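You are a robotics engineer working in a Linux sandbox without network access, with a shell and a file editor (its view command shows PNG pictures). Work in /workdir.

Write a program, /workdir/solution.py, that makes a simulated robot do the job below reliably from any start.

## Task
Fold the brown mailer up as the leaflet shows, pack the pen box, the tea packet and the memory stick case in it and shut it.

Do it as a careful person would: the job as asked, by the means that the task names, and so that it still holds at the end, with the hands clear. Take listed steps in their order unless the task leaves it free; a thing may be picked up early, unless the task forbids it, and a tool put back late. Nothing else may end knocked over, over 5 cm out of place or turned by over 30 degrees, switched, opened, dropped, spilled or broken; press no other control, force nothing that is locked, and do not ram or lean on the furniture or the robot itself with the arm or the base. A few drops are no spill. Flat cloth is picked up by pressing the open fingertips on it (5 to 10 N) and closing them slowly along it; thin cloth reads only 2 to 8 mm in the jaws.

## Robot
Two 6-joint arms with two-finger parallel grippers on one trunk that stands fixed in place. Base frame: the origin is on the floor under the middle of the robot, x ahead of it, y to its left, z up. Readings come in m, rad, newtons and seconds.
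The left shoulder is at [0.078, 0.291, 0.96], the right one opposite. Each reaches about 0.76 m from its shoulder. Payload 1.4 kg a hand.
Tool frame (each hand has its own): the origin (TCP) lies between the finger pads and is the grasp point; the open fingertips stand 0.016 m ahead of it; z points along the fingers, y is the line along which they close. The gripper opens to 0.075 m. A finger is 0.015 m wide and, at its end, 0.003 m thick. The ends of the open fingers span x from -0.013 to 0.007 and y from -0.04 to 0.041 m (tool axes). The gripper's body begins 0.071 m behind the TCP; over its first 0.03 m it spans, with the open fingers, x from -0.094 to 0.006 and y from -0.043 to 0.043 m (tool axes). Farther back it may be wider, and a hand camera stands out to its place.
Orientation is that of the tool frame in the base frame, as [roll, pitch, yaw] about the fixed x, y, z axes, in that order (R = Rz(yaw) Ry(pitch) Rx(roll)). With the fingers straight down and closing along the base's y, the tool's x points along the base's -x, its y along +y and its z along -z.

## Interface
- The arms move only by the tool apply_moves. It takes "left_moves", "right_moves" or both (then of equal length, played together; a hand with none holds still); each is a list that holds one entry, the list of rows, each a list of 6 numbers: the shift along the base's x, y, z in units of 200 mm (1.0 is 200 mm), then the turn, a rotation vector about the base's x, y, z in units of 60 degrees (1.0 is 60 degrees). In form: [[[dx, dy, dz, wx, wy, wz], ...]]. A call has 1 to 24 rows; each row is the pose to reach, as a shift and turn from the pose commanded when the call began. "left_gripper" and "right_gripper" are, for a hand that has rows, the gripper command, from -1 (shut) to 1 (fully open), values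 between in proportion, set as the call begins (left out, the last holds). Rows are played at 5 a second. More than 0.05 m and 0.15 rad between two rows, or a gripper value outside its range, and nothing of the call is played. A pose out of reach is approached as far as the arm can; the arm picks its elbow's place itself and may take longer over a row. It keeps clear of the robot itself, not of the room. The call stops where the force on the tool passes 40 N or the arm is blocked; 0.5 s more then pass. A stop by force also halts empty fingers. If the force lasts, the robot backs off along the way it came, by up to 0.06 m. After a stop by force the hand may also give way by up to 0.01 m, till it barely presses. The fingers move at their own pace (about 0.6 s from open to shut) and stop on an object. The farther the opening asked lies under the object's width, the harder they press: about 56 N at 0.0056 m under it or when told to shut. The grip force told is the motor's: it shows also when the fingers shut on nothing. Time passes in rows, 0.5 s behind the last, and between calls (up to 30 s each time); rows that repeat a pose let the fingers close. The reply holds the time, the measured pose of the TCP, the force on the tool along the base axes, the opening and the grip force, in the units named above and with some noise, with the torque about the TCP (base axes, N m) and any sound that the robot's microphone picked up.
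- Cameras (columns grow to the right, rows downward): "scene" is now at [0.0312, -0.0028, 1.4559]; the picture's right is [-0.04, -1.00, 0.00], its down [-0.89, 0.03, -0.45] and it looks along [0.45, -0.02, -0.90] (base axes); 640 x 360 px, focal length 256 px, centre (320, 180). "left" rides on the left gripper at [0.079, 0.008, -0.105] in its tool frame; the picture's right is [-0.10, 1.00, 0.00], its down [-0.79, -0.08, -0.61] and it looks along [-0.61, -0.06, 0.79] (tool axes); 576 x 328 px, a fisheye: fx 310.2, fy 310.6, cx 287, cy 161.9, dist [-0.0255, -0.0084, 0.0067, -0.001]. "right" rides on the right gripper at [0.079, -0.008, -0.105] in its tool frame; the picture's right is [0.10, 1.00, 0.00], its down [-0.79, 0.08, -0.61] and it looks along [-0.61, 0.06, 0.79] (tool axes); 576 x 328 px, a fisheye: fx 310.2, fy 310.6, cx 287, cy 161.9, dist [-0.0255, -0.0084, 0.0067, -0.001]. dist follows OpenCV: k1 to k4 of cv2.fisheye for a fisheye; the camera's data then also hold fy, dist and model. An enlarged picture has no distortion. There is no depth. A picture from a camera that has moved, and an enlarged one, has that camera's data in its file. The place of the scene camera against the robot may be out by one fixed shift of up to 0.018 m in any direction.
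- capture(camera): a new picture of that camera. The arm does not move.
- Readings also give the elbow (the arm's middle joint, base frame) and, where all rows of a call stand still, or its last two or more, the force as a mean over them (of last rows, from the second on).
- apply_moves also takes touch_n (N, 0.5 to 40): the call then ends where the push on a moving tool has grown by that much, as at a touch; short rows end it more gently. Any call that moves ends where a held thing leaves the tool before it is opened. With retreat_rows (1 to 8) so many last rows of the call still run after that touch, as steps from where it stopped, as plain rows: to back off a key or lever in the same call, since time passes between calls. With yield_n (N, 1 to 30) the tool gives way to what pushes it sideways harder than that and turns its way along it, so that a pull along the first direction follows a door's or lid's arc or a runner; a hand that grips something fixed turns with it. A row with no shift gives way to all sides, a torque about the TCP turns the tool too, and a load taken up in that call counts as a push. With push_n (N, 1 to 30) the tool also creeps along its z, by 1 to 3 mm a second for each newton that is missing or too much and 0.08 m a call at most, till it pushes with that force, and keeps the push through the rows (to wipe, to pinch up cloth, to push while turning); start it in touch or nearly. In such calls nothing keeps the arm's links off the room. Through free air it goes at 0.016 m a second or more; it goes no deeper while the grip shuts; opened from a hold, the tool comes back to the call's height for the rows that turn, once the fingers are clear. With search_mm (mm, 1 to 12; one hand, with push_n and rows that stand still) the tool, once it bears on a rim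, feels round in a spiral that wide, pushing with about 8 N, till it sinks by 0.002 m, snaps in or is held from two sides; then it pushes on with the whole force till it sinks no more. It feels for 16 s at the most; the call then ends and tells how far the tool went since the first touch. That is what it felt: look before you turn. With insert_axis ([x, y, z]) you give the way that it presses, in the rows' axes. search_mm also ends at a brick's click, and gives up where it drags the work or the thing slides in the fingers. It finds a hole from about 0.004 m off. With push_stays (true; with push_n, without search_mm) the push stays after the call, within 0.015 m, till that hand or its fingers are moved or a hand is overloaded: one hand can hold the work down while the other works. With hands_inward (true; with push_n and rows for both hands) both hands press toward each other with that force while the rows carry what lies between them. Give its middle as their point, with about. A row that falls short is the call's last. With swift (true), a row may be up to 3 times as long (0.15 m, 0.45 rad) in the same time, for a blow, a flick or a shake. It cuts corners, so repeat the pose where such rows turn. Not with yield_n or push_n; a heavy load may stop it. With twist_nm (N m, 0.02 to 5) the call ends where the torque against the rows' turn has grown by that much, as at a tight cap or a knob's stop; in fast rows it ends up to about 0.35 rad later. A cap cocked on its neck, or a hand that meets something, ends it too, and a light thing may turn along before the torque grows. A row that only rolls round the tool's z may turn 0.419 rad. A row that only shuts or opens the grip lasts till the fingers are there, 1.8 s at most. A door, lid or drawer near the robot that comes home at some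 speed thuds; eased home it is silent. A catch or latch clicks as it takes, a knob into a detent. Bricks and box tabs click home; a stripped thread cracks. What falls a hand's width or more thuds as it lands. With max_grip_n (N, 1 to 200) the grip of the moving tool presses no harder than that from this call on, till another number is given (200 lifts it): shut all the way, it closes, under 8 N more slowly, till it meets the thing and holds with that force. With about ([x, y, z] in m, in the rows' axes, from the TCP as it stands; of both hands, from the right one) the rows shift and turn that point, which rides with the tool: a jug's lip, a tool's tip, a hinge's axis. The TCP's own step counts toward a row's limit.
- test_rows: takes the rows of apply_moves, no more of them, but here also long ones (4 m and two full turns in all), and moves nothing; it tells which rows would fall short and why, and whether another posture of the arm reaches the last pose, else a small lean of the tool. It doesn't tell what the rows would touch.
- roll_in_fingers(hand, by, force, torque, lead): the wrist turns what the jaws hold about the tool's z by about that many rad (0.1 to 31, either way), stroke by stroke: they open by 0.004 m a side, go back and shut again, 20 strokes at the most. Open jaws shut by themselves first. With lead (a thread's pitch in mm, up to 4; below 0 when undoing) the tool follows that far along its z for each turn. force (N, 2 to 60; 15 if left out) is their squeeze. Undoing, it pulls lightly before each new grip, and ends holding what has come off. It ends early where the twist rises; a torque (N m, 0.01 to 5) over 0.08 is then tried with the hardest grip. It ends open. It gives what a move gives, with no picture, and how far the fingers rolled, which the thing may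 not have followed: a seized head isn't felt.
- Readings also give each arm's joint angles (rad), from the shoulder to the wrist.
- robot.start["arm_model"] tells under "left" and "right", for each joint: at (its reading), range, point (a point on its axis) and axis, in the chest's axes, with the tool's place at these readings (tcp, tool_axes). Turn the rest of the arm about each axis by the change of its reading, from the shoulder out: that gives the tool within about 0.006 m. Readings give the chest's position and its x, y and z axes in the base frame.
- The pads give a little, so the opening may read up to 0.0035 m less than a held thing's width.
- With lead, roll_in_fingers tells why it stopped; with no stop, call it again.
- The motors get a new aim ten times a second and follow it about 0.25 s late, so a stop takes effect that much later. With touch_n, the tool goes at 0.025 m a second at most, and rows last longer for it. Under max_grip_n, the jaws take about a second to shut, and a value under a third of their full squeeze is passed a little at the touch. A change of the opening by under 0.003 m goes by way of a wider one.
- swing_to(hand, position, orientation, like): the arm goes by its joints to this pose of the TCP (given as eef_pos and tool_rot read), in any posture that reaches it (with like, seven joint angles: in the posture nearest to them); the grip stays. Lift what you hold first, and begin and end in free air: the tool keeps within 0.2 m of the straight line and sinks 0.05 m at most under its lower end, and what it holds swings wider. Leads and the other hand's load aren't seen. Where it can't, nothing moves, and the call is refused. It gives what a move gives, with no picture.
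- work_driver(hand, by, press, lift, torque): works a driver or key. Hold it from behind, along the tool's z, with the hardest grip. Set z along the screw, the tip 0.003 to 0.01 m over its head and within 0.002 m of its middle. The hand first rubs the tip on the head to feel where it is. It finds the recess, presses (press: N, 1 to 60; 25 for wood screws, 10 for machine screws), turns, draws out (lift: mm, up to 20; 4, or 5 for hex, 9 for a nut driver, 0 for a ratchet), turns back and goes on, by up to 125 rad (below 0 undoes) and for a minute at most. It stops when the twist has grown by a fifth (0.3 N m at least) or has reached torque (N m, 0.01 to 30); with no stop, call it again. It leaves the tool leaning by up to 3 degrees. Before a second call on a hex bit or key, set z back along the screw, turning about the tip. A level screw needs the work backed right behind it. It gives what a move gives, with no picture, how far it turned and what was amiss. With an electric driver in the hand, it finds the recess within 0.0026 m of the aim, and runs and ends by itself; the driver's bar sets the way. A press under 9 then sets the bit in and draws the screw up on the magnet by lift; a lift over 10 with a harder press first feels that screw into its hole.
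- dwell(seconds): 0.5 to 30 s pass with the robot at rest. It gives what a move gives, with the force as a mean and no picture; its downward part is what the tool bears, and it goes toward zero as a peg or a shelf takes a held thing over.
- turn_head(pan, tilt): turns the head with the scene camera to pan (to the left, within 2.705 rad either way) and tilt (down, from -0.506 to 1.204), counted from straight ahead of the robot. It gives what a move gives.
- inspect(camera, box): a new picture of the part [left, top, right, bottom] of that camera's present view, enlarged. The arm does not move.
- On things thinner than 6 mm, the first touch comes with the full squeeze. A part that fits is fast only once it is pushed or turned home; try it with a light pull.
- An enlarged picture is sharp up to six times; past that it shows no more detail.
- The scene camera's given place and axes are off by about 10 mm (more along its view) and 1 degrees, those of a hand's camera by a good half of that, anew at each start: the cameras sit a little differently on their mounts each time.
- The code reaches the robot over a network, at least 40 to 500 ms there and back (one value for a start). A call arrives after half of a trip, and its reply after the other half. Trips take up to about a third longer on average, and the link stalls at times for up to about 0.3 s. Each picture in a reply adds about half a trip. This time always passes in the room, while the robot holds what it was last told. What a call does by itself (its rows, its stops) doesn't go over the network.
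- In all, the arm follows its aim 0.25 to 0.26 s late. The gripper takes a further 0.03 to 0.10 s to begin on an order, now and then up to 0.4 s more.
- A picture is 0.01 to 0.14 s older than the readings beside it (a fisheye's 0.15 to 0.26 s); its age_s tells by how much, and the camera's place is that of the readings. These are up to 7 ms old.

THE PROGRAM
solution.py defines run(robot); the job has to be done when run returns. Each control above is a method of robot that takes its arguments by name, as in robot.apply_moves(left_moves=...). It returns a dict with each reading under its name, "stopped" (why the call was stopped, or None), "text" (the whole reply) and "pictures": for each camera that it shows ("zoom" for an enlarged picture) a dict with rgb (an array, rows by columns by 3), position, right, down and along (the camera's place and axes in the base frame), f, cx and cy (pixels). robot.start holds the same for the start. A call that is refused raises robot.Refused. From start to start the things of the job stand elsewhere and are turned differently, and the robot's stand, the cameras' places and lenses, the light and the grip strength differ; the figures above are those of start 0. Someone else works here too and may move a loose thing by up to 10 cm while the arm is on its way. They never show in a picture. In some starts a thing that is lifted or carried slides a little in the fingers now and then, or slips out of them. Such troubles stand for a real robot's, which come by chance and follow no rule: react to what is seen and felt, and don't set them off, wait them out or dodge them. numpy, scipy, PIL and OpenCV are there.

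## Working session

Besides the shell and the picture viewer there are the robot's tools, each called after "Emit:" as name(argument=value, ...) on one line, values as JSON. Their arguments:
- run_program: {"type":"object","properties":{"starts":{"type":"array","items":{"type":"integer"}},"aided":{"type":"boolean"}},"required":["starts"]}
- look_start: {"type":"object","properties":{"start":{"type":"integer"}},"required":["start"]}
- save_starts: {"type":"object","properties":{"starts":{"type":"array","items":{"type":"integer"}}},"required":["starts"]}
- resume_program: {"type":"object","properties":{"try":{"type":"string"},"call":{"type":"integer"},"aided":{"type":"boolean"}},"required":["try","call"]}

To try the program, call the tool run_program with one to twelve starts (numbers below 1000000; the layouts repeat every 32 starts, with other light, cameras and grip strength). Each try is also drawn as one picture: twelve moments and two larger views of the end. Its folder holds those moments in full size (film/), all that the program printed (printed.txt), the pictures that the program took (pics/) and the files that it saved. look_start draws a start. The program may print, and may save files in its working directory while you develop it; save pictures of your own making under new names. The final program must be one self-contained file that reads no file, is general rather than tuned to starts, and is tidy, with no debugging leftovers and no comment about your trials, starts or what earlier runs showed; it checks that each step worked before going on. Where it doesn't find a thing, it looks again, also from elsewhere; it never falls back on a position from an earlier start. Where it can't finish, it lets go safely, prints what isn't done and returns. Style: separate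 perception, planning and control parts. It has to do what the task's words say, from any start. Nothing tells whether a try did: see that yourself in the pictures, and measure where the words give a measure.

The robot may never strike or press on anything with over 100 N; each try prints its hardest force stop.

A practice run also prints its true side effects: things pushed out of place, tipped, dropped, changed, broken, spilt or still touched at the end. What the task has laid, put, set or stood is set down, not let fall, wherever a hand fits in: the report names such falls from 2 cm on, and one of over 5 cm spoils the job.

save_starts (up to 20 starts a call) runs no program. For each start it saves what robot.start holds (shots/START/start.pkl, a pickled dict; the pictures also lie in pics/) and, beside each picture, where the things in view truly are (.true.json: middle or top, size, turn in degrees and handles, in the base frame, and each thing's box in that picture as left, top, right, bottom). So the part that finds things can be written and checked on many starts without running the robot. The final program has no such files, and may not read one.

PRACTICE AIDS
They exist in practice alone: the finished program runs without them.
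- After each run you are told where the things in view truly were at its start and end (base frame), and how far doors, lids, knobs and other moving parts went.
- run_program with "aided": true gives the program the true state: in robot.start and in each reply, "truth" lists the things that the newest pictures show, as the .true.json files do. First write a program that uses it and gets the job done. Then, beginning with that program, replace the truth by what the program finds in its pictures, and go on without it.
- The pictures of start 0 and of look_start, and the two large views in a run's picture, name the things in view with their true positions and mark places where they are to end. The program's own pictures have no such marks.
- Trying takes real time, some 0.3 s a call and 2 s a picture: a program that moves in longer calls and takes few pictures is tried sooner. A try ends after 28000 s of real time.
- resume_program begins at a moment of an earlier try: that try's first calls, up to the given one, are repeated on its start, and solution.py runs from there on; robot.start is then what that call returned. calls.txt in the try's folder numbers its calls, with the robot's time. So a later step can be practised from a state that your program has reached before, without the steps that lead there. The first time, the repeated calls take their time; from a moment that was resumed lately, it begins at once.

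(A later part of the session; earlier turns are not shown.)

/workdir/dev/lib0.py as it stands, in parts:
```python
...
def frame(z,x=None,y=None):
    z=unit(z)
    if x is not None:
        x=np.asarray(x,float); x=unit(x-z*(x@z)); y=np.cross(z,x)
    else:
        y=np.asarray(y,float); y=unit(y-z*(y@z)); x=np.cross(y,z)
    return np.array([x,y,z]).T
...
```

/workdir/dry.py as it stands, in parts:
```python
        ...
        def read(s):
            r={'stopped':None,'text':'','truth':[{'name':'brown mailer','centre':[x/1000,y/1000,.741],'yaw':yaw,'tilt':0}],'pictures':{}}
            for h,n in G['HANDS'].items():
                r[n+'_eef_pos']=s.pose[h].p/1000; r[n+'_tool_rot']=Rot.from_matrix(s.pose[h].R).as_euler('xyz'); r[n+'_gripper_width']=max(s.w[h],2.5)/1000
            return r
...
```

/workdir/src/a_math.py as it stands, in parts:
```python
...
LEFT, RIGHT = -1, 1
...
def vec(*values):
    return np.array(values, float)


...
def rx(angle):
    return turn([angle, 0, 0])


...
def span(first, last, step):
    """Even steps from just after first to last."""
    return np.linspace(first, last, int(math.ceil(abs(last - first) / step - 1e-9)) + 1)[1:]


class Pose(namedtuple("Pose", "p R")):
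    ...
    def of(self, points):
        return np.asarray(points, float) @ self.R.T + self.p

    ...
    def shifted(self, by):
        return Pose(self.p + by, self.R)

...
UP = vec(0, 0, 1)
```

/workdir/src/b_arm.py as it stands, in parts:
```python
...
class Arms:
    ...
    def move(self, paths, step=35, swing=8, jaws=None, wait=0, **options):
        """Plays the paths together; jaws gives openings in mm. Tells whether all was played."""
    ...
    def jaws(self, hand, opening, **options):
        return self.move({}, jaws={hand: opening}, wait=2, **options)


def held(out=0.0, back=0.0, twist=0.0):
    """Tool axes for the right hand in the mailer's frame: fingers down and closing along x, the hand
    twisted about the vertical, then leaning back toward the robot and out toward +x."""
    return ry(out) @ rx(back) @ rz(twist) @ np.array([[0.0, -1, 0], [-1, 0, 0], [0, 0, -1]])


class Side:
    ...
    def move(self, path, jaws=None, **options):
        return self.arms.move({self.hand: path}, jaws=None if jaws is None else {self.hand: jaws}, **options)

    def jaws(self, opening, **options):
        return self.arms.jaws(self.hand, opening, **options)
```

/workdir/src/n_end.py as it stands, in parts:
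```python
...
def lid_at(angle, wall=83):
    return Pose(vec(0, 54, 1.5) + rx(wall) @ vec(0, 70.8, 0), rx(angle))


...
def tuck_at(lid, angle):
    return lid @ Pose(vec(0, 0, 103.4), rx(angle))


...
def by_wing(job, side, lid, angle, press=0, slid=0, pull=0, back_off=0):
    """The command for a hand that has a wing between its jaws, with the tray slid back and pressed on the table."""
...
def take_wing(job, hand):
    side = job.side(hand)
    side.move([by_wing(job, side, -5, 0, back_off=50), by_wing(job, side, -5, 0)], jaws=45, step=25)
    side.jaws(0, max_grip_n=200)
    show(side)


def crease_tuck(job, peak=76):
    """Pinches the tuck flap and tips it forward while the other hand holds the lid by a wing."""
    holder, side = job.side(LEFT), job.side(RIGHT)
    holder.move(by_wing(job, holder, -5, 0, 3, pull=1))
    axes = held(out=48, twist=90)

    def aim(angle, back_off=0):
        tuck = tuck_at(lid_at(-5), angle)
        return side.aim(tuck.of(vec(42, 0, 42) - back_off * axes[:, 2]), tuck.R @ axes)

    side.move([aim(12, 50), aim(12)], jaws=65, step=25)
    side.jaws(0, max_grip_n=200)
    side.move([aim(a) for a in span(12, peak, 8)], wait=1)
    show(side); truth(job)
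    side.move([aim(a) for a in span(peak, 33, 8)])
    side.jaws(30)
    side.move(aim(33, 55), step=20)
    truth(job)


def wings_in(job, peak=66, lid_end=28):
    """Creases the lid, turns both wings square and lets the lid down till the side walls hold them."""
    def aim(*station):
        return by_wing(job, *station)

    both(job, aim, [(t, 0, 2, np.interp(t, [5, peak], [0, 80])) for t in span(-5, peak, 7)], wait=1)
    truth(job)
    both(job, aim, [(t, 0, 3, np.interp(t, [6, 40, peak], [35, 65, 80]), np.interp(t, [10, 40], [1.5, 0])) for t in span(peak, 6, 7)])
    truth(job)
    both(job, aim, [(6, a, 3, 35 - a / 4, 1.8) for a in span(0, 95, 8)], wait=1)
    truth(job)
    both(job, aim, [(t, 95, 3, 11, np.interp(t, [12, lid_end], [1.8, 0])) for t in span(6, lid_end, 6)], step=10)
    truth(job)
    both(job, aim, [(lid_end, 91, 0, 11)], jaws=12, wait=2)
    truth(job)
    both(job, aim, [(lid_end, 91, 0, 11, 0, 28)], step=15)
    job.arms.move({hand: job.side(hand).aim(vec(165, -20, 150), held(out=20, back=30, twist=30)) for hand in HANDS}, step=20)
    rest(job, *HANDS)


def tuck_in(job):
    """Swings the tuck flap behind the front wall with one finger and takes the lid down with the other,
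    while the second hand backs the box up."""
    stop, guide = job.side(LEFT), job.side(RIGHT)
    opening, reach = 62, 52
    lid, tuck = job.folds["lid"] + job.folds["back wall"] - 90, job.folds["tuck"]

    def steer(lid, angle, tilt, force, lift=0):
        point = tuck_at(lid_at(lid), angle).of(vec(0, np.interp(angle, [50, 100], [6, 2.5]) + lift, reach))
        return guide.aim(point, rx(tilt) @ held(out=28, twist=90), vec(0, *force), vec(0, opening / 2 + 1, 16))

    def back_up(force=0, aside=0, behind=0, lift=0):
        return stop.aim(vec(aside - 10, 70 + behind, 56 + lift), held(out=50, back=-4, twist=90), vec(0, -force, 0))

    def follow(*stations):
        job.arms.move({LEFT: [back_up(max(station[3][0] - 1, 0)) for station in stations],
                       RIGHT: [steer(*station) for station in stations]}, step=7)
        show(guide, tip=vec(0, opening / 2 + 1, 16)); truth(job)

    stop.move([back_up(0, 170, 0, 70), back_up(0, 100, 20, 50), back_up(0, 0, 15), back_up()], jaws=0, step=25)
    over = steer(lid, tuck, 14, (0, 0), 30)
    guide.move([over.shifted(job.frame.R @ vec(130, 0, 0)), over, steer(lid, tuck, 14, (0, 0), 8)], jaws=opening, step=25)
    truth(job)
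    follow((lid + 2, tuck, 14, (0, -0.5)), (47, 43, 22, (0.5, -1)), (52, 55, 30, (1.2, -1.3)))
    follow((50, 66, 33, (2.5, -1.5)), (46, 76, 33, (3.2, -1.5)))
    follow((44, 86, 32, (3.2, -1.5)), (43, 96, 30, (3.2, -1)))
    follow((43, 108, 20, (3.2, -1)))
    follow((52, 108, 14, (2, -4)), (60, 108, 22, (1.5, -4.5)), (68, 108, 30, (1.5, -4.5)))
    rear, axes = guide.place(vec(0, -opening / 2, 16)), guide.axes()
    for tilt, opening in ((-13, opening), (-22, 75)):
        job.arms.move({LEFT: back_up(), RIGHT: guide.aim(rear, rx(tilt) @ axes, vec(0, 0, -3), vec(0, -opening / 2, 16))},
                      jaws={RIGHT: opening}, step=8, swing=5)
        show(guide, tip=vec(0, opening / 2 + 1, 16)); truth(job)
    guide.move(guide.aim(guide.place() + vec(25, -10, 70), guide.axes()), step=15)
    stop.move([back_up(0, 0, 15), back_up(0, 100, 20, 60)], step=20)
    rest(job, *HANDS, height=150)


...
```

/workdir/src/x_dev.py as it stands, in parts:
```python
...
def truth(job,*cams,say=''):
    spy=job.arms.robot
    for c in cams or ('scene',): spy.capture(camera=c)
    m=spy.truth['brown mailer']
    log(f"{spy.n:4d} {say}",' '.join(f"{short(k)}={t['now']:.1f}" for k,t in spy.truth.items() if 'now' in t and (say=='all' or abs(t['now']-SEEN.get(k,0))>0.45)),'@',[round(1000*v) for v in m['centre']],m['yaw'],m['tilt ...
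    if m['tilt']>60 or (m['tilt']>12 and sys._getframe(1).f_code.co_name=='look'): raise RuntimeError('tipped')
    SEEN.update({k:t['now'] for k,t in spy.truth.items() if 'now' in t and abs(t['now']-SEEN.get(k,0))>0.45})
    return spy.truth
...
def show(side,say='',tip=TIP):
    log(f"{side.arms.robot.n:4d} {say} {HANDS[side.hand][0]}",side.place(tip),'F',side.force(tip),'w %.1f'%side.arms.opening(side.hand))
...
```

```bash
cd /workdir && cat src/x_dev.py src/y_try.py build.py dry.py lg.sh
```

```text
# ================================================================ development harness
import sys, pickle, base64, builtins, traceback, io
np.set_printoptions(precision=1, suppress=True, linewidth=170)
def log(*a,**k):
    if OFFLINE: builtins.print(*a,**k); return
    with open('log.txt','a') as f: builtins.print(*a,file=f,**k)
class Spy:
    def __init__(s,robot,n):
        s.r=robot; s.n=n; s.start=robot.start; s.Refused=robot.Refused; s.truth={}; s.pics={}; s.last=robot.start; s.rec=[]; s.note(robot.start)
    def note(s,r):
        for t in r.get('truth') or []: s.truth[t['name'].replace('brown mailer ','')]=t
        s.pics.update(r.get('pictures') or {})
    def __getattr__(s,name):
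        def call(**k):
            r=getattr(s.r,name)(**k); s.n+=1; s.note(r)
            s.rec.append((s.n,name,{a:b for a,b in r.items() if a not in ('text','pictures')}))
            extra=[l for l in r['text'].split('\n') if l and not l.startswith(('clock','left_','right_','chest','head','left joints','right joints','truth','[{','stops so far','taken'))]
            if extra and name!='inspect': log('  !!',s.n,' | '.join(extra)[:230])
            if 'out of reach' in r['text'] and STRICT: raise RuntimeError('reach')
            if r.get('stopped') and name=='apply_moves' and 'touch_n' not in k and 'left the tool' not in r['stopped']: raise RuntimeError('stopped')
            return r
        return call
SHORT={'front wall':'FW','back wall':'BW','lid':'lid','tuck':'tuck'}
def short(k):
    k=k.replace('lid wing','wing').replace('lid tuck','tuck')
    return SHORT.get(k) or (k[0].upper()+''.join(w[0] for w in k.split()[1:]) if k.split()[0] in('left','right') else k)
def truth(job,*cams,say=''):
    spy=job.arms.robot
    for c in cams or ('scene',): spy.capture(camera=c)
    m=spy.truth['brown mailer']
    log(f"{spy.n:4d} {say}",' '.join(f"{short(k)}={t['now']:.1f}" for k,t in spy.truth.items() if 'now' in t and (say=='all' or abs(t['now']-SEEN.get(k,0))>0.45)),'@',[round(1000*v) for v in m['centre']],m['yaw'],m['tilt'] or '')
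    if m['tilt']>60 or (m['tilt']>12 and sys._getframe(1).f_code.co_name=='look'): raise RuntimeError('tipped')
    SEEN.update({k:t['now'] for k,t in spy.truth.items() if 'now' in t and abs(t['now']-SEEN.get(k,0))>0.45})
    return spy.truth
SEEN={}; STRICT=True
def true_frame(job):
    m=job.arms.robot.truth['brown mailer']
    return Pose(vec(m['centre'][0]*1000,m['centre'][1]*1000,740),rz(m['yaw']))
def show(side,say='',tip=TIP):
    log(f"{side.arms.robot.n:4d} {say} {HANDS[side.hand][0]}",side.place(tip),'F',side.force(tip),'w %.1f'%side.arms.opening(side.hand))
def run(robot):
    state=pickle.loads(base64.b64decode(STATE)) if STATE else None
    spy=Spy(robot,state['n'] if state else 0)
    job=Job(spy); globals()['JOB']=job
    if state:
        spy.truth={**state['truth'],**spy.truth}
        job.__dict__.update(eval(state['job'])); job.arms.command=eval(state['command']); job.arms.reading=state['reading']
    try:
        for name in TODO:
            log('==',name)
            eval(name,globals(),{'job':job})
            if not OFFLINE:
                with np.printoptions(precision=12,threshold=100000):
                    st=dict(n=spy.n,truth=spy.truth,job=repr({k:v for k,v in job.__dict__.items() if k not in ('arms','eyes','robot')}),command=repr(job.arms.command),reading={k:v for k,v in job.arms.reading.items() if k not in('pictures','text','truth')})
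                pickle.dump(st,open('state_%03d.pkl'%spy.n,'wb')); log('   state',spy.n)
    except Exception: log(*[l[:150] for l in traceback.format_exc().split('\n')[5:] if l.startswith(('  File','<run','R','T','V','K','N','I','A','F'))][-5:],sep='\n')
    if not OFFLINE: pickle.dump(spy.rec,open('rec.pkl','wb'))
array=np.array
LOOKS=[]
def true_folds(job):
    out={}
    for k,t in job.arms.robot.truth.items():
        k=k.replace('lid wing','wing').replace('tuck flap','tuck')
        if k in FLAT: out[k]=t['now']
    return out
def look(job,*a):
    spy=job.arms.robot
    truth(job); job.frame=true_frame(job); job.folds.update(true_folds(job))
    if OFFLINE: return
    p=spy.pics['scene']
    d=corners(job.frame,job.folds)-vec(*p['position'])*1000; z=d@p['along']
    uv=np.c_[p['cx']+p['f']*(d@p['right'])/z,p['cy']+p['f']*(d@p['down'])/z]
    lo,hi=uv.min(0)-14,uv.max(0)+14
    z=spy.inspect(camera='scene',box=[int(max(lo[0],0)),int(max(lo[1],0)),int(min(hi[0],640)),int(min(hi[1],360))])
    job.folds.update(true_folds(job))
    keep(job,'look',z['pictures']['zoom'],scene=p)
def keep(job,kind,pic,**more):
    spy=job.arms.robot
    pickle.dump(dict(pic=pic,truth=dict(spy.truth),folds=dict(job.folds),frame=tuple(true_frame(job)),poses={h:tuple(job.arms.pose(h)) for h in HANDS},open={h:job.arms.opening(h) for h in HANDS},**more),open('%s_%03d.pkl'%(kind,spy.n),'wb'))
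def tip_shot(job,hand):
    if OFFLINE: return
    spy=job.arms.robot; p=spy.capture(camera='scene')['pictures']['scene']
    d=job.arms.pose(hand).of(TIP)-vec(*p['position'])*1000; z=d@p['along']
    u,v=p['cx']+p['f']*(d@p['right'])/z,p['cy']+p['f']*(d@p['down'])/z
    keep(job,'tip',spy.inspect(camera='scene',box=[int(u-85),int(v-60),int(u+85),int(v+45)])['pictures']['zoom'],hand=hand)
_pin=pin
def pin(job,hand,*a): _pin(job,hand,*a); tip_shot(job,hand)
def setup(job,x=None,y=40):
    job.arms.robot.turn_head(pan=0.08,tilt=1.1)
    job.arms.move({h:parked(h) for h in HANDS},step=45)
    look(job); job.stand=on_table(x or np.clip(job.frame.p[0]+20,375,405),y,-90)
def place(job):
    goal=job.stand
    for k in range(4):
        if np.linalg.norm(job.frame.p-goal.p)<7 and abs(job.frame.yaw-goal.yaw)<2.5: break
        slide(job,goal); rest(job,*HANDS); look(job)
        if OFFLINE: job.frame=goal
def achieve(job,fold,least,step,*args,tries=3):
    for k in range(tries):
        if job.folds[fold]>=least: return
        log('-',step.__name__,*args)
        step(job,*args,*([k] if step is fold_back_ear else [])); look(job)
        if OFFLINE: job.folds[fold]={'crease_back_wall':job.folds[fold]+22,'crease_strip':44,'crease_front_wall':22}.get(step.__name__,90)
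    if job.folds[fold]<least: raise Failed(fold)
def back_ears(job):
    for hand in (RIGHT,LEFT): achieve(job,HANDS[hand]+' back ear',75,fold_back_ear,hand)
def walls(job):
    achieve(job,'front wall',14,crease_front_wall)
    achieve(job,'front wall',82,raise_front_wall)
def front_ears(job):
    for hand in (RIGHT,LEFT): achieve(job,HANDS[hand]+' front ear',78,fold_front_ear,hand)
def right_side(job):
    pinch_front_wall(job,LEFT); achieve(job,'right outer wall',30,crease_strip,RIGHT)
    let_go(job,LEFT); rest(job,LEFT); look(job)
    hold_back_wall_up(job)
def right_roll(job):
    roll(job,RIGHT); let_go(job,LEFT); rest(job,LEFT); look(job)
def left_side(job):
    pinch_front_wall(job,RIGHT); achieve(job,'left outer wall',30,crease_strip,LEFT)
def left_roll(job):
    roll(job,LEFT); let_go(job,RIGHT); rest(job,RIGHT); look(job)
def pack_all(job):
    for level,(name,th) in enumerate(THINGS.items()):
        t=job.arms.robot.truth.get(name,{'centre':[.45,-.28],'yaw':-60})
        pack(job,on_table(t['centre'][0]*1000,t['centre'][1]*1000,t['yaw']),th.width,level)
        rest(job,RIGHT); look(job); stack(job,name)
def stack(job,*names):
    for n in names or THINGS:
        t=job.arms.robot.truth.get(n)
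        if t: log(n,true_frame(job).local(vec(*t['centre'])*1000),wrap(t['yaw']-job.frame.yaw,180),t['tilt'])
def wings(job):
    take_wing(job,LEFT); crease_tuck(job); take_wing(job,RIGHT); wings_in(job); look(job)
def shut(job):
    tuck_in(job); look(job); press_lid(job); look(job); truth(job,'scene','left','right',say='all')
ALL='place(job);back_ears(job);walls(job);front_ears(job);right_side(job);left_side(job);pack_all(job);wings(job);shut(job)'
"""build.py 'step1;step2' [run call] : dev build"""
import sys,glob,base64,os
def source(): return ''.join(open(f).read() for f in sorted(glob.glob('/workdir/src/[a-w]_*.py')))
def dev(todo,state=b'',offline=False):
    extra=''.join(open(f).read() for f in sorted(glob.glob('/workdir/src/[x-z]_*.py')))
    return source()+extra+f"\nTODO={todo!r}\nSTATE={base64.b64encode(state).decode()!r}\nOFFLINE={offline}\n"
ALL='place;back_ears;walls;front_ears;right_side;right_roll;left_side;left_roll;pack_all;wings;shut'.split(';')
def steps(text):
    out=[]
    for t in text.split(';'):
        if '..' in t:
            a,b=t.split('..'); out+=ALL[ALL.index(a) if a else 0:ALL.index(b)+1 if b else None]
        else: out.append(t)
    return [t if '(' in t else t+'(job)' for t in out]
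if __name__=='__main__':
    todo=steps(sys.argv[1]); state=b''
    if len(sys.argv)>2:
        d=glob.glob(f'/workdir/runs/{int(sys.argv[2]):03d}_*')[0]
        state=open(f'{d}/state_{int(sys.argv[3]):03d}.pkl','rb').read(); print('resume',os.path.basename(d),sys.argv[3])
    s=dev(todo,state); compile(s,'solution.py','exec'); open('/workdir/solution.py','w').write(s)
"""dry.py 'step;step' [x y yaw]: offline reach and clearance check"""
import sys; sys.path.insert(0,'/workdir/dev')
import numpy as np, build, geom
from scipy.spatial.transform import Rotation as Rot
def dry(todo,x=380,y=80,yaw=-90,verbose=False):
    G={}; exec(build.dev(todo,offline=True),G)
    Pose=G['Pose']; real=G['pushing']; extra={}
    G['pushing']=lambda hand,pose,force,tip=G['TIP']: (extra.__setitem__(hand,force),pose)[1]
    G['exerted']=lambda hand,*a: extra.get(hand,np.zeros(3))
    class Fake:
        Refused=RuntimeError
        def __init__(s):
            s.pose={-1:Pose(np.array([250,400,950.]),G['DOWN']),1:Pose(np.array([250,-400,950.]),G['DOWN'])}; s.w={-1:75,1:75}; s.start=s.read(); s.rows=[]
        def read(s):
            r={'stopped':None,'text':'','truth':[{'name':'brown mailer','centre':[x/1000,y/1000,.741],'yaw':yaw,'tilt':0}],'pictures':{}}
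            for h,n in G['HANDS'].items():
                r[n+'_eef_pos']=s.pose[h].p/1000; r[n+'_tool_rot']=Rot.from_matrix(s.pose[h].R).as_euler('xyz'); r[n+'_gripper_width']=max(s.w[h],2.5)/1000
            return r
        def capture(s,**k): return s.read()
        turn_head=dwell=inspect=capture
        def apply_moves(s,**k):
            p0=dict(s.pose); N=max(len(k[n+'_moves'][0]) for n in ('left','right') if n+'_moves' in k)
            for h,n in G['HANDS'].items():
                if n+'_gripper' in k: s.w[h]=(k[n+'_gripper']+1)*37.5
            for i in range(N):
                for h,n in G['HANDS'].items():
                    if n+'_moves' in k:
                        r=np.array(k[n+'_moves'][0][i]); s.pose[h]=Pose(p0[h].p+r[:3]*200,G['turn'](r[3:]*60)@p0[h].R)
                s.rows.append((dict(s.pose),dict(s.w),sys._getframe(2).f_back.f_lineno,where()))
            return s.read()
    def where():
        f=sys._getframe(2); out=[]
        while f:
            if f.f_code.co_name not in('move','call','jaws','run','dry','<module>','apply_moves'): out.append(f'{f.f_code.co_name}:{f.f_lineno-f.f_code.co_firstlineno}')
            f=f.f_back
        return '<'.join(out[:3])
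    fake=Fake(); G['log']=(print if verbose else lambda *a,**k: print(*a,**k) if 'File' in str(a) else None); G['run'](fake)
    res={}
    for k,(P,w,ln,wh) in enumerate(fake.rows):
        e=res.setdefault(wh,dict(m=9,gap=999,ax=999,plate=999,table=999))
        for h in P:
            q,m=G['joints_for'](h,P[h])
            if m<e['m']: e['m']=m; e['j']=G['HANDS'][h][0]+(str(1+int(np.argmin(np.minimum(q-G['JOINT_LOW'],G['JOINT_HIGH']-q)))) if abs(m-np.minimum(q-G['JOINT_LOW'],G['JOINT_HIGH']-q).min())<1e-9 else 'reach')
        if k%2: continue
        A={h:geom.arm_parts(G['HANDS'][h],P[h].p/1000,P[h].R,w[h]) for h in P}
        if np.linalg.norm(P[1].p-P[-1].p)<350:
            g=geom.gap({a:b[::3] for a,b in A[1].items()},{a:b[::3] for a,b in A[-1].items()})
            if g[0]*1000<e['gap']: e['gap']=g[0]*1000; e['parts']=g[1:]
        ax={h:P[h].of([[-44,0,-t] for t in np.linspace(114,204,5)]) for h in P}
        e['ax']=min(e['ax'],np.linalg.norm(ax[1][:,None]-ax[-1][None],axis=2).min())
        for h in P:
            for n,v in A[h].items():
                if n[0]!='f' or n=='fore': e['table']=min(e['table'],v[:,2].min()*1000-740)
                d=np.hypot(np.maximum(v[:,0]-.15,0),np.maximum(abs(v[:,2]-.88)-.02,0)).min()*1000
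                if n not in('fore',): e['plate']=min(e['plate'],d)
    for wh,e in res.items():
        bad=e['m']<0.15 or e['gap']<20 or e['ax']<145 or e['plate']<30 or e['table']<15
        if bad or verbose: print(f"{'**' if bad else '  '}{wh:50s} margin {e['m']:.2f} {e['j']} gap {e['gap']:.0f} {e.get('parts','')} axes {e['ax']:.0f} plate {e['plate']:.0f} table {e['table']:.0f}")
    return fake,G
if __name__=='__main__':
    todo=build.steps(sys.argv[1])
    poses=[tuple(map(float,a.split(','))) for a in sys.argv[2:] if a!='-v'] or [(370,80,-90),(420,50,-90)]
    for p in poses: print('POSE',p); dry(todo,*p,verbose='-v' in sys.argv)
R=$(ls -d /workdir/runs/* | tail -1); [ -n "$1" ] && R=$(ls -d /workdir/runs/$1_*); cat $R/log.txt; tail -5 $R/printed.txt
```

```bash
cd /workdir && python3 - <<'E'
import re
s=open('src/n_end.py').read()
a=s.index('def crease_tuck'); b=s.index('def wings_in')
s=s[:a]+'''def crease_tuck(job, peak=104):
    """Pinches the tuck flap, tips it forward and presses it on down, while the other hand holds the lid by a wing."""
    holder, side = job.side(LEFT), job.side(RIGHT)
    holder.move(by_wing(job, holder, -5, 0, 3, pull=1))
    axes, upright = held(out=48, twist=90), lid_at(-5)

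    def aim(angle, back_off=0):
        tuck = tuck_at(upright, angle)
        return side.aim(tuck.of(vec(42, 0, 42) - back_off * axes[:, 2]), tuck.R @ axes)

    def press(angle, force):
        tuck = tuck_at(upright, angle)
        return side.aim(tuck.of(vec(30, 1.5, 42)), tuck_at(upright, min(angle, 62)).R @ axes,
                        tuck.R @ vec(0, -force, -0.3 * force), vec(0, -20, 16))

    side.move([aim(12, 50), aim(12)], jaws=65, step=25)
    side.jaws(0, max_grip_n=200)
    side.move([aim(a) for a in span(12, 62, 8)])
    show(side); truth(job)
    side.move([press(50, 1)], jaws=40, step=10)
    truth(job)
    side.move([press(a, np.interp(a, [50, 65, peak], [1, 2.6, 3.4])) for a in span(50, peak, 8)], step=8, wait=1)
    show(side, tip=vec(0, -20, 16)); truth(job)
    side.move([press(a, 0) for a in span(peak, 50, 12)] + [aim(50), aim(50, 55)], step=15)
    truth(job)


'''+s[b:]
a=s.index('def tuck_in'); b=s.index('    rear, axes = guide.place')
s=s[:a]+'''def tuck_in(job):
    """Swings the tuck flap behind the front wall with one finger and takes the lid down with the other,
    while the second hand backs the box up."""
    stop, guide = job.side(LEFT), job.side(RIGHT)
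    opening = 58
    lid, tuck = job.folds["lid"] + job.folds["back wall"] - 90, job.folds["tuck"]

    def steer(lid, angle, reach, tilt, force, press=0, lift=0):
        flap = tuck_at(lid_at(lid), angle)
        point = flap.of(vec(0, np.interp(angle, [50, 100], [5, 2.5]) + lift, reach))
        return guide.aim(point, rx(tilt) @ held(out=28, twist=90), flap.R @ vec(0, -force, -0.3 * force) - press * UP,
                         vec(0, opening / 2 + 1, 16))

    def back_up(force=0, aside=0, behind=0, lift=0):
        return stop.aim(vec(aside - 10, 70 + behind, 56 + lift), held(out=50, back=-4, twist=90), vec(0, -force, 0))

    def follow(*stations):
        job.arms.move({LEFT: [back_up(max(station[4] - 1, 0)) for station in stations],
                       RIGHT: [steer(*station) for station in stations]}, step=7)
        show(guide, tip=vec(0, opening / 2 + 1, 16)); truth(job)

    stop.move([back_up(0, 170, 0, 70), back_up(0, 100, 20, 50), back_up(0, 0, 15), back_up()], jaws=0, step=25)
    over = steer(lid, tuck, 54, 16, 0, 0, 30)
    guide.move([over.shifted(job.frame.R @ vec(130, 0, 0)), over, steer(lid, tuck, 54, 16, 0, 0, 8)], jaws=opening, step=25)
    truth(job)
    follow((lid + 2, tuck, 54, 16, 0.3), (39, 58, 53, 22, 0.6))
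    follow((43, 68, 51, 29, 1.2), (45, 78, 49, 32, 1.7))
    follow((46, 88, 46, 31, 2.3), (46, 98, 44, 26, 2.9))
    follow((47, 108, 42, 17, 3.4))
    follow((55, 108, 42, 16, 3, 2), (62, 108, 42, 22, 2.5, 3), (69, 108, 42, 29, 2, 3.5))
'''+s[b:]
open('src/n_end.py','w').write(s)
E
python3 dry.py "setup(job,400,40);wings;shut" 400,40,-90 385,40,-90; python3 build.py 'wings;shut' 60 288
```

```text
POSE (400.0, 40.0, -90.0)
**both:2<wings_in:9<wings:1                          margin 0.57 l3 gap 60 ('rail', 'rail') axes 138 plate 88 table 110
**both:2<wings_in:11<wings:1                         margin 0.34 l4 gap 60 ('rail', 'rail') axes 138 plate 57 table 51
**both:2<wings_in:13<wings:1                         margin 0.27 l4 gap 71 ('rail', 'rail') axes 163 plate 22 table 32
**both:2<wings_in:15<wings:1                         margin 0.24 l3 gap 71 ('rail', 'rail') axes 162 plate 25 table 39
**tuck_in:23<shut:1                                  margin -0.50 rreach gap 30 ('rail', 'rail') axes 156 plate 113 table 52
**follow:1<tuck_in:25<shut:1                         margin -0.52 rreach gap 0 ('f+', 'f-') axes 109 plate 152 table 52
**follow:1<tuck_in:28<shut:1                         margin 0.70 l5 gap 15 ('f-', 'rail') axes 164 plate 161 table 52
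**follow:1<tuck_in:29<shut:1                         margin 0.70 l5 gap 16 ('f-', 'rail') axes 161 plate 124 table 52
**tuck_in:32<shut:1                                  margin 0.70 l5 gap 10 ('f-', 'rail') axes 155 plate 124 table 52
POSE (385.0, 40.0, -90.0)
**both:2<wings_in:9<wings:1                          margin 0.52 l3 gap 60 ('rail', 'rail') axes 138 plate 73 table 110
**both:2<wings_in:11<wings:1                         margin 0.31 l3 gap 60 ('rail', 'rail') axes 138 plate 54 table 51
**both:2<wings_in:13<wings:1                         margin 0.26 l4 gap 71 ('rail', 'rail') axes 163 plate 20 table 32
**both:2<wings_in:15<wings:1                         margin 0.21 l3 gap 71 ('rail', 'rail') axes 162 plate 13 table 39
**tuck_in:23<shut:1                                  margin -0.37 rreach gap 32 ('rail', 'rail') axes 158 plate 112 table 52
**follow:1<tuck_in:25<shut:1                         margin -0.39 rreach gap 0 ('f+', 'f+') axes 109 plate 133 table 52
**follow:1<tuck_in:29<shut:1                         margin 0.71 l5 gap 16 ('f-', 'rail') axes 160 plate 99 table 52
**tuck_in:32<shut:1                                  margin 0.71 l5 gap 13 ('f-', 'rail') axes 158 plate 121 table 52
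**tuck_in:35<shut:1                                  margin 0.71 l5 gap 15 ('f-', 'rail') axes 164 plate 133 table 52
resume 060_start22 288
```

Emit:
resume_program(try="060_start22", call=288, aided=true)

```text
start 22: the program ran to its end; ended at 666 s after 64 calls; force stops 0; side effects: none; picture: runs/062_start22/film.png
truly, at the start (base frame, m): brown mailer middle [0.396, 0.133, 0.741], turned -107.0 degrees; pen box middle [0.31, -0.288, 0.748], turned -104.0 degrees; brown mailer inside top [0.4, 0.132, 0.743], turned -107.0 degrees; tea packet middle [0.443, -0.337, 0.748], turned -108.0 degrees; memory stick case middle [0.604, -0.339, 0.748], turned 14.0 degrees; brown mailer right front ear middle [0.277, 0.048, 0.741], turned to -0.0 degrees (shut 90.0, open 0.0); brown mailer right outer wall middle [0.357, 0.008, 0.741], turned to -0.0 degrees (shut 90.0, open 0.0); brown mailer right wall top middle [0.346, -0.029, 0.741], turned to 0.0 degrees (shut 90.0, open 0.0); brown mailer right inner wall middle [0.334, -0.066, 0.741], turned to 0.0 degrees (shut 90.0, open 0.0); brown mailer front wall middle [0.311, 0.16, 0.741], turned to 0.0 degrees (shut 90.0, open 0.0); brown mailer right back ear middle [0.446, -0.004, 0.741], turned to 0.0 degrees (shut 90.0, open 0.0); brown mailer back wall middle [0.482, 0.107, 0.741], turned to -0.0 degrees (shut 90.0, open 0.0); brown mailer left front ear middle [0.346, 0.271, 0.741], turned to -0.0 degrees (shut 90.0, open 0.0); brown mailer right lid wing middle [0.532, -0.025, 0.741], turned to 0.0 degrees (shut 90.0, open 0.0); brown mailer left outer wall middle [0.435, 0.259, 0.741], turned to -0.0 degrees (shut 90.0, open 0.0); brown mailer lid middle [0.566, 0.081, 0.741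], turned to -0.0 degrees (shut 90.0, open 0.0)
truly, at the end (base frame, m): brown mailer middle [0.419, 0.206, 0.741], turned -83.0 degrees; pen box middle [0.343, -0.359, 0.748], turned -98.0 degrees; brown mailer inside top [0.423, 0.206, 0.743], turned -83.0 degrees; tea packet middle [0.408, 0.191, 0.751], turned -82.0 degrees; memory stick case middle [0.408, 0.19, 0.767], turned 97.0 degrees; brown mailer left lid wing middle [0.417, 0.291, 0.835], turned to 88.1 degrees (shut 90.0, open 0.0); brown mailer left wall top middle [0.407, 0.298, 0.813], turned to 88.1 degrees (shut 90.0, open 0.0); brown mailer left front ear middle [0.374, 0.293, 0.778], turned to 89.4 degrees (shut 90.0, open 0.0); brown mailer left outer wall middle [0.407, 0.301, 0.777], turned to 89.5 degrees (shut 90.0, open 0.0); brown mailer left inner wall middle [0.408, 0.294, 0.778], turned to 91.3 degrees (shut 90.0, open 0.0); brown mailer tuck flap middle [0.384, 0.201, 0.883], turned to 66.8 degrees (shut 90.0, open 0.0); brown mailer front wall middle [0.362, 0.198, 0.776], turned to 83.7 degrees (shut 90.0, open 0.0); brown mailer lid middle [0.447, 0.209, 0.852], turned to 46.4 degrees (shut 90.0, open 0.0); red t-shirt middle [0.48, 0.578, 0.77]; brown mailer back wall middle [0.477, 0.213, 0.777], turned to 83.5 degrees (shut 90.0, open 0.0); brown mailer right lid wing middle [0.438, 0.122, 0.835], turned to 88.1 degrees (shut 90.0, open 0.0)
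truly, parts that move: brown mailer right front ear turns from 90 (shut) to 0 (open) degrees: -0 at the start, -0 to 95 on the way, 89.4 at the end; brown mailer right outer wall turns from 90 (shut) to 0 (open) degrees: -0 at the start, -0 to 90.4 on the way, 89.5 at the end; brown mailer right wall top turns from 90 (shut) to 0 (open) degrees: 0 at the start, 0 to 90.3 on the way, 90.2 at the end; brown mailer right inner wall turns from 90 (shut) to 0 (open) degrees: 0 at the start, 0 to 107.4 on the way, 89.2 at the end; brown mailer front wall turns from 90 (shut) to 0 (open) degrees: 0 at the start, 0 to 91.7 on the way, 83.7 at the end; brown mailer right back ear turns from 90 (shut) to 0 (open) degrees: 0 at the start, 0 to 93.2 on the way, 89.4 at the end; brown mailer back wall turns from 90 (shut) to 0 (open) degrees: -0 at the start, -0 to 88.3 on the way, 83.5 at the end; brown mailer left front ear turns from 90 (shut) to 0 (open) degrees: -0 at the start, -0 to 95.1 on the way, 89.4 at the end
```

```bash
cd /workdir && sh lg.sh
```

```text
== wings(job)
 290  l [131.3  68.6 130.4] F [-0.4 -0.1 -0.5] w 2.2
 294  r [ 42.   37.3 204.8] F [-2.5  3.2 -2.1] w 2.0
 295  Rfe=89.4 Row=89.5 Rwt=89.1 Riw=90.3 FW=83.5 Rbe=89.4 BW=83.4 Lfe=89.4 Rw=-1.1 Low=89.6 lid=1.3 Liw=96.4 Lwt=82.9 Lbe=89.4 Lw=-1.2 tuck flap=61.4 @ [409, 40, 742] -90.0 
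 297  Lw=0.6 tuck flap=43.4 @ [406, 42, 742] -91.0 
 298  r [ 30.6  42.6 194.5] F [ 0.2 -0.8 -4.7] w 40.5
 299  tuck flap=65.9 @ [405, 42, 742] -92.0 
 301  Lw=5.2 tuck flap=34.0 @ [398, 47, 742] -96.0 1
 303  r [131.3  70.1 130.8] F [-0.3 -0.2 -0.6] w 0.0
 305  Rw=4.7 Lw=2.5 @ [473, 28, 741] -96.0 
 307  Rw=1.8 Lw=6.8 @ [436, 41, 742] -98.0 1
 309  Rfe=90.9 Row=90.3 Rbe=90.9 Rw=82.0 Lw=100.5 @ [405, 46, 749] -96.0 8
 311  Rfe=89.6 Row=89.7 Rbe=89.5 Rw=87.9 Lw=97.8 @ [420, 42, 745] -93.0 3
 313  Rw=91.3 Lw=90.0 @ [424, 48, 741] -91.0 
 317  Rw=79.6 lid=23.3 Lw=80.0 tuck flap=26.3 @ [392, 91, 741] -94.0 
   state 318
== shut(job)
 322  lid=23.9 @ [384, 91, 741] -91.0 
 323  r [ -6.  -34.  171.4] F [-0.7 -2.1 -3.5] w 57.6
 324  Rw=81.8 lid=27.6 Liw=92.7 Lwt=87.7 Lw=82.2 tuck flap=80.6 @ [384, 91, 743] -91.0 1
 325  r [ -5.8 -39.2 141.1] F [-1.2  0.5 -4.5] w 58.0
 326  tuck flap=104.8 @ [384, 91, 742] -91.0 
 327  r [ -8.  -18.5 144.7] F [-3.2  2.8 -8.1] w 58.0
 328  tuck flap=109.3 @ [386, 91, 748] -90.0 7
 329  r [ -9.1 -14.6 153.3] F [ -5.8   5.4 -12.1] w 57.5
 330  tuck flap=102.5 @ [387, 92, 750] -89.0 9
 331  r [-17.6  -1.5 135.5] F [ -7.8   4.9 -17.1] w 58.4
 332  tuck flap=121.7 @ [388, 94, 752] -89.0 11
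 333  r [-16.4 -13.6 151.5] F [-1.9  1.5 -5.6] w 57.8
 334  tuck flap=105.6 @ [387, 94, 750] -89.0 9
 335  r [-19.3 -30.9 156.7] F [-1.5  0.4 -5.3] w 75.0
 336  tuck flap=80.7 @ [387, 94, 750] -89.0 9
 340  Rw=80.1 lid=24.5 Lwt=86.8 Lw=80.3 tuck flap=66.8 @ [389, 95, 741] -89.0 
 344  r [ 10.6 -28.5  62.3] F [-0.5  0.1 -3.3] w 0.0
 345  Rwt=90.2 Riw=89.2 Rw=88.4 lid=57.6 Lw=81.7 tuck flap=69.6 @ [419, 202, 741] -82.0 
 348  lid=46.4 Liw=91.3 Lwt=88.1 Lw=88.1 tuck flap=66.8 @ [419, 206, 741] -83.0 
 352 all Rfe=89.4 Row=89.5 Rwt=90.2 Riw=89.2 FW=83.7 Rbe=89.4 BW=83.5 Lfe=89.4 Rw=88.1 Low=89.5 lid=46.4 Liw=91.3 Lwt=88.1 Lbe=89.4 Lw=88.1 tuck flap=66.8 @ [419, 206, 741] -83.0 
   state 352
```

```bash
cd /workdir && python3 - <<'E'
s=open('src/n_end.py').read()
a=s.index('def crease_tuck'); b=s.index('def wings_in')
s=s[:a]+'''def crease_tuck(job, peak=72):
    """Pinches the tuck flap and tips it forward while the other hand holds the lid by a wing."""
    holder, side = job.side(LEFT), job.side(RIGHT)
    holder.move(by_wing(job, holder, -5, 0, 3, pull=1))
    axes = held(out=48, twist=90)

    def aim(angle, back_off=0):
        tuck = tuck_at(lid_at(-5), angle)
        return side.aim(tuck.of(vec(42, 0, 42) - back_off * axes[:, 2]), tuck.R @ axes)

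    side.move([aim(12, 50), aim(12)], jaws=65, step=25)
    side.jaws(0, max_grip_n=200)
    side.move([aim(a) for a in span(12, peak, 8)], wait=1)
    show(side); truth(job)
    side.move([aim(a) for a in span(peak, 33, 8)])
    side.jaws(36)
    side.move(aim(33, 55), step=20)
    truth(job)


def press_tuck(job, peak=102):
    """Bends the tuck flap on down with a fingertip, so that it keeps more of its fold."""
    side = job.side(RIGHT)

    def aim(angle, force=0, lift=0):
        tuck = tuck_at(lid_at(-5), angle)
        return side.aim(tuck.of(vec(-15, 3 + lift, np.interp(angle, [40, peak], [53, 46]))), held(out=25, back=8, twist=90),
                        tuck.R @ vec(0, -force, -0.3 * force))

    above = aim(35, 0, 10).shifted(35 * UP)
    side.move([above.shifted(job.frame.R @ vec(110, 0, 0)), above, aim(35, 0, 8)], jaws=0, step=25)
    side.move([aim(a, np.interp(a, [35, 72, peak], [0, 2.8, 3.8])) for a in span(35, peak, 8)], step=8, wait=2)
    show(side); truth(job)
    side.move([aim(a) for a in span(peak, 42, 12)] + [above, above.shifted(job.frame.R @ vec(110, 0, 0))], step=15)
    truth(job)


'''+s[b:]
open('src/n_end.py','w').write(s)
s=open('src/y_try.py').read()
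s=s.replace("crease_tuck(job); take_wing(job,RIGHT)","crease_tuck(job); press_tuck(job); take_wing(job,RIGHT)")
open('src/y_try.py','w').write(s)
E
python3 dry.py "setup(job,400,40);wings" 400,40,-90 ; python3 build.py 'wings;shut' 60 288
```

```text
POSE (400.0, 40.0, -90.0)
**press_tuck:10<wings:1                              margin -0.12 rreach gap 97 ('f+', 'base') axes 231 plate 263 table 128
**press_tuck:11<wings:1                              margin 0.14 rreach gap 81 ('base', 'base') axes 218 plate 240 table 128
**press_tuck:13<wings:1                              margin -0.12 rreach gap 90 ('f-', 'base') axes 224 plate 249 table 128
**both:2<wings_in:9<wings:1                          margin 0.57 l3 gap 60 ('rail', 'rail') axes 138 plate 88 table 110
**both:2<wings_in:11<wings:1                         margin 0.34 l4 gap 60 ('rail', 'rail') axes 138 plate 57 table 51
**both:2<wings_in:13<wings:1                         margin 0.27 l4 gap 71 ('rail', 'rail') axes 163 plate 22 table 32
**both:2<wings_in:15<wings:1                         margin 0.24 l3 gap 71 ('rail', 'rail') axes 162 plate 25 table 39
resume 060_start22 288
```

Emit:
resume_program(try="060_start22", call=288, aided=true)

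```text
start 22: the program ran to its end; ended at 583 s after 12 calls; force stops 0; side effects: mailer left dust is still touched; picture: runs/063_start22/film.png
truly, at the start (base frame, m): brown mailer middle [0.396, 0.133, 0.741], turned -107.0 degrees; pen box middle [0.31, -0.288, 0.748], turned -104.0 degrees; brown mailer inside top [0.4, 0.132, 0.743], turned -107.0 degrees; tea packet middle [0.443, -0.337, 0.748], turned -108.0 degrees; memory stick case middle [0.604, -0.339, 0.748], turned 14.0 degrees; brown mailer right front ear middle [0.277, 0.048, 0.741], turned to -0.0 degrees (shut 90.0, open 0.0); brown mailer right outer wall middle [0.357, 0.008, 0.741], turned to -0.0 degrees (shut 90.0, open 0.0); brown mailer right wall top middle [0.346, -0.029, 0.741], turned to 0.0 degrees (shut 90.0, open 0.0); brown mailer right inner wall middle [0.334, -0.066, 0.741], turned to 0.0 degrees (shut 90.0, open 0.0); brown mailer front wall middle [0.311, 0.16, 0.741], turned to 0.0 degrees (shut 90.0, open 0.0); brown mailer right back ear middle [0.446, -0.004, 0.741], turned to 0.0 degrees (shut 90.0, open 0.0); brown mailer back wall middle [0.482, 0.107, 0.741], turned to -0.0 degrees (shut 90.0, open 0.0); brown mailer left front ear middle [0.346, 0.271, 0.741], turned to -0.0 degrees (shut 90.0, open 0.0); brown mailer right lid wing middle [0.532, -0.025, 0.741], turned to 0.0 degrees (shut 90.0, open 0.0); brown mailer left outer wall middle [0.435, 0.259, 0.741], turned to -0.0 degrees (shut 90.0, open 0.0); brown mailer lid middle [0.566, 0.081, 0.741], turned to -0.0 degrees (shut 90.0, open 0.0)
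truly, at the end (base frame, m): brown mailer middle [0.409, 0.041, 0.742], turned -89.0 degrees; pen box middle [0.343, -0.359, 0.748], turned -98.0 degrees; brown mailer inside top [0.413, 0.041, 0.743], turned -89.0 degrees; tea packet middle [0.4, 0.036, 0.751], turned -90.0 degrees; memory stick case middle [0.398, 0.037, 0.767], turned 88.0 degrees; brown mailer left lid wing middle [0.476, 0.153, 0.864], turned to -1.1 degrees (shut 90.0, open 0.0); brown mailer tuck flap middle [0.466, 0.042, 0.944], turned to 34.5 degrees (shut 90.0, open 0.0); brown mailer left wall top middle [0.408, 0.134, 0.813], turned to 82.9 degrees (shut 90.0, open 0.0); brown mailer left outer wall middle [0.408, 0.137, 0.777], turned to 89.6 degrees (shut 90.0, open 0.0); brown mailer left inner wall middle [0.408, 0.13, 0.778], turned to 96.4 degrees (shut 90.0, open 0.0); brown mailer lid middle [0.476, 0.042, 0.864], turned to 0.8 degrees (shut 90.0, open 0.0); brown mailer left front ear middle [0.374, 0.133, 0.778], turned to 89.4 degrees (shut 90.0, open 0.0); brown mailer right lid wing middle [0.478, -0.069, 0.864], turned to -1.1 degrees (shut 90.0, open 0.0); brown mailer back wall middle [0.467, 0.042, 0.777], turned to 83.4 degrees (shut 90.0, open 0.0); brown mailer right wall top middle [0.41, -0.052, 0.813], turned to 89.1 degrees (shut 90.0, open 0.0); brown mailer front wall middle [0.351, 0.041, 0.777], turned to 83.5 degrees (shut 90.0, open 0.0)
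truly, parts that move: brown mailer right front ear turns from 90 (shut) to 0 (open) degrees: -0 at the start, -0 to 89.4 on the way, 89.4 at the end; brown mailer right outer wall turns from 90 (shut) to 0 (open) degrees: -0 at the start, -0 to -0 on the way, -0 at the end; brown mailer right wall top turns from 90 (shut) to 0 (open) degrees: 0 at the start, 0 to 89.1 on the way, 89.1 at the end; brown mailer right inner wall turns from 90 (shut) to 0 (open) degrees: 0 at the start, 0 to 0 on the way, 0 at the end; brown mailer front wall turns from 90 (shut) to 0 (open) degrees: 0 at the start, 0 to 83.5 on the way, 83.5 at the end; brown mailer right back ear turns from 90 (shut) to 0 (open) degrees: 0 at the start, 0 to 89.4 on the way, 89.4 at the end; brown mailer back wall turns from 90 (shut) to 0 (open) degrees: -0 at the start, -0 to 83.4 on the way, 83.4 at the end; brown mailer left front ear turns from 90 (shut) to 0 (open) degrees: -0 at the start, -0 to 89.4 on the way, 89.4 at the end
```

```bash
cd /workdir && sh lg.sh
```

```text
== wings(job)
 290  l [131.3  68.6 130.4] F [-0.4 -0.1 -0.5] w 2.2
 294  r [ 42.4  34.4 197.9] F [-1.5  1.9 -1.2] w 2.0
 295  Rfe=89.4 Row=89.5 Rwt=89.1 Riw=90.3 FW=83.5 Rbe=89.4 BW=83.4 Lfe=89.4 Rw=-1.1 Low=89.6 lid=2.6 Liw=96.4 Lwt=82.9 Lbe=89.4 Lw=-1.2 tuck flap=71.6 @ [409, 40, 743] -89.0 1
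 299  lid=0.8 tuck flap=34.5 @ [409, 41, 742] -89.0 
  !! 300 right hand out of reach, approached as far as the arm can: row 8 (row 8: joint 4 at its end (1 is at the shoulder); short by 0.012 m and 0.0 rad)
  File "solution.py", line 767, in press_tuck
  File "solution.py", line 255, in move
  File "solution.py", line 213, in move
  File "solution.py", line 865, in call
RuntimeError: reach
```

```bash
cd /workdir && sed -i 's/held(out=25, back=8, twist=90),/held(out=42, back=20, twist=90),/; s/above = aim(35, 0, 10).shifted(35 \* UP)/above = aim(35, 0, 10).shifted(25 * UP)/' src/n_end.py && python3 dry.py "setup(job,400,40);wings" 400,40,-90 | grep press_t;  python3 dry.py "setup(job,425,40);wings" 425,40,-90 | grep press_t; python3 build.py 'wings;shut' 60 288
```

```text
resume 060_start22 288
```

Emit:
resume_program(try="060_start22", call=288, aided=true)

```text
start 22: the program ran to its end; ended at 673 s after 67 calls; force stops 0; side effects: none; picture: runs/064_start22/film.png
truly, at the start (base frame, m): brown mailer middle [0.396, 0.133, 0.741], turned -107.0 degrees; pen box middle [0.31, -0.288, 0.748], turned -104.0 degrees; brown mailer inside top [0.4, 0.132, 0.743], turned -107.0 degrees; tea packet middle [0.443, -0.337, 0.748], turned -108.0 degrees; memory stick case middle [0.604, -0.339, 0.748], turned 14.0 degrees; brown mailer right front ear middle [0.277, 0.048, 0.741], turned to -0.0 degrees (shut 90.0, open 0.0); brown mailer right outer wall middle [0.357, 0.008, 0.741], turned to -0.0 degrees (shut 90.0, open 0.0); brown mailer right wall top middle [0.346, -0.029, 0.741], turned to 0.0 degrees (shut 90.0, open 0.0); brown mailer right inner wall middle [0.334, -0.066, 0.741], turned to 0.0 degrees (shut 90.0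, open 0.0); brown mailer front wall middle [0.311, 0.16, 0.741], turned to 0.0 degrees (shut 90.0, open 0.0); brown mailer right back ear middle [0.446, -0.004, 0.741], turned to 0.0 degrees (shut 90.0, open 0.0); brown mailer back wall middle [0.482, 0.107, 0.741], turned to -0.0 degrees (shut 90.0, open 0.0); brown mailer left front ear middle [0.346, 0.271, 0.741], turned to -0.0 degrees (shut 90.0, open 0.0); brown mailer right lid wing middle [0.532, -0.025, 0.741], turned to 0.0 degrees (shut 90.0, open 0.0); brown mailer left outer wall middle [0.435, 0.259, 0.741], turned to -0.0 degrees (shut 90.0, open 0.0); brown mailer lid middle [0.566, 0.081, 0.741], turned to -0.0 degrees (shut 90.0, open 0.0)
truly, at the end (base frame, m): brown mailer middle [0.392, 0.207, 0.741], turned -85.0 degrees; pen box middle [0.343, -0.359, 0.748], turned -98.0 degrees; brown mailer inside top [0.396, 0.207, 0.743], turned -85.0 degrees; tea packet middle [0.382, 0.194, 0.751], turned -84.0 degrees; memory stick case middle [0.381, 0.193, 0.767], turned 94.0 degrees; brown mailer left lid wing middle [0.404, 0.297, 0.852], turned to 81.8 degrees (shut 90.0, open 0.0); brown mailer left wall top middle [0.384, 0.3, 0.813], turned to 86.5 degrees (shut 90.0, open 0.0); brown mailer left front ear middle [0.351, 0.297, 0.778], turned to 89.4 degrees (shut 90.0, open 0.0); brown mailer left outer wall middle [0.384, 0.303, 0.777], turned to 89.5 degrees (shut 90.0, open 0.0); brown mailer left inner wall middle [0.385, 0.296, 0.778], turned to 93.0 degrees (shut 90.0, open 0.0); brown mailer tuck flap middle [0.388, 0.207, 0.921], turned to 50.8 degrees (shut 90.0, open 0.0); brown mailer front wall middle [0.334, 0.202, 0.776], turned to 83.6 degrees (shut 90.0, open 0.0); brown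 mailer lid middle [0.436, 0.211, 0.861], turned to 26.8 degrees (shut 90.0, open 0.0); red t-shirt middle [0.48, 0.578, 0.77]; brown mailer back wall middle [0.45, 0.212, 0.777], turned to 83.4 degrees (shut 90.0, open 0.0); brown mailer right lid wing middle [0.419, 0.121, 0.852], turned to 81.4 degrees (shut 90.0, open 0.0)
truly, parts that move: brown mailer right front ear turns from 90 (shut) to 0 (open) degrees: -0 at the start, -0 to 91.1 on the way, 89.4 at the end; brown mailer right outer wall turns from 90 (shut) to 0 (open) degrees: -0 at the start, -0 to 90.4 on the way, 89.5 at the end; brown mailer right wall top turns from 90 (shut) to 0 (open) degrees: 0 at the start, 0 to 89.1 on the way, 88.9 at the end; brown mailer right inner wall turns from 90 (shut) to 0 (open) degrees: 0 at the start, 0 to 90.5 on the way, 90.5 at the end; brown mailer front wall turns from 90 (shut) to 0 (open) degrees: 0 at the start, 0 to 83.6 on the way, 83.6 at the end; brown mailer right back ear turns from 90 (shut) to 0 (open) degrees: 0 at the start, 0 to 91.1 on the way, 89.4 at the end; brown mailer back wall turns from 90 (shut) to 0 (open) degrees: -0 at the start, -0 to 83.5 on the way, 83.4 at the end; brown mailer left front ear turns from 90 (shut) to 0 (open) degrees: -0 at the start, -0 to 89.4 on the way, 89.4 at the end
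```

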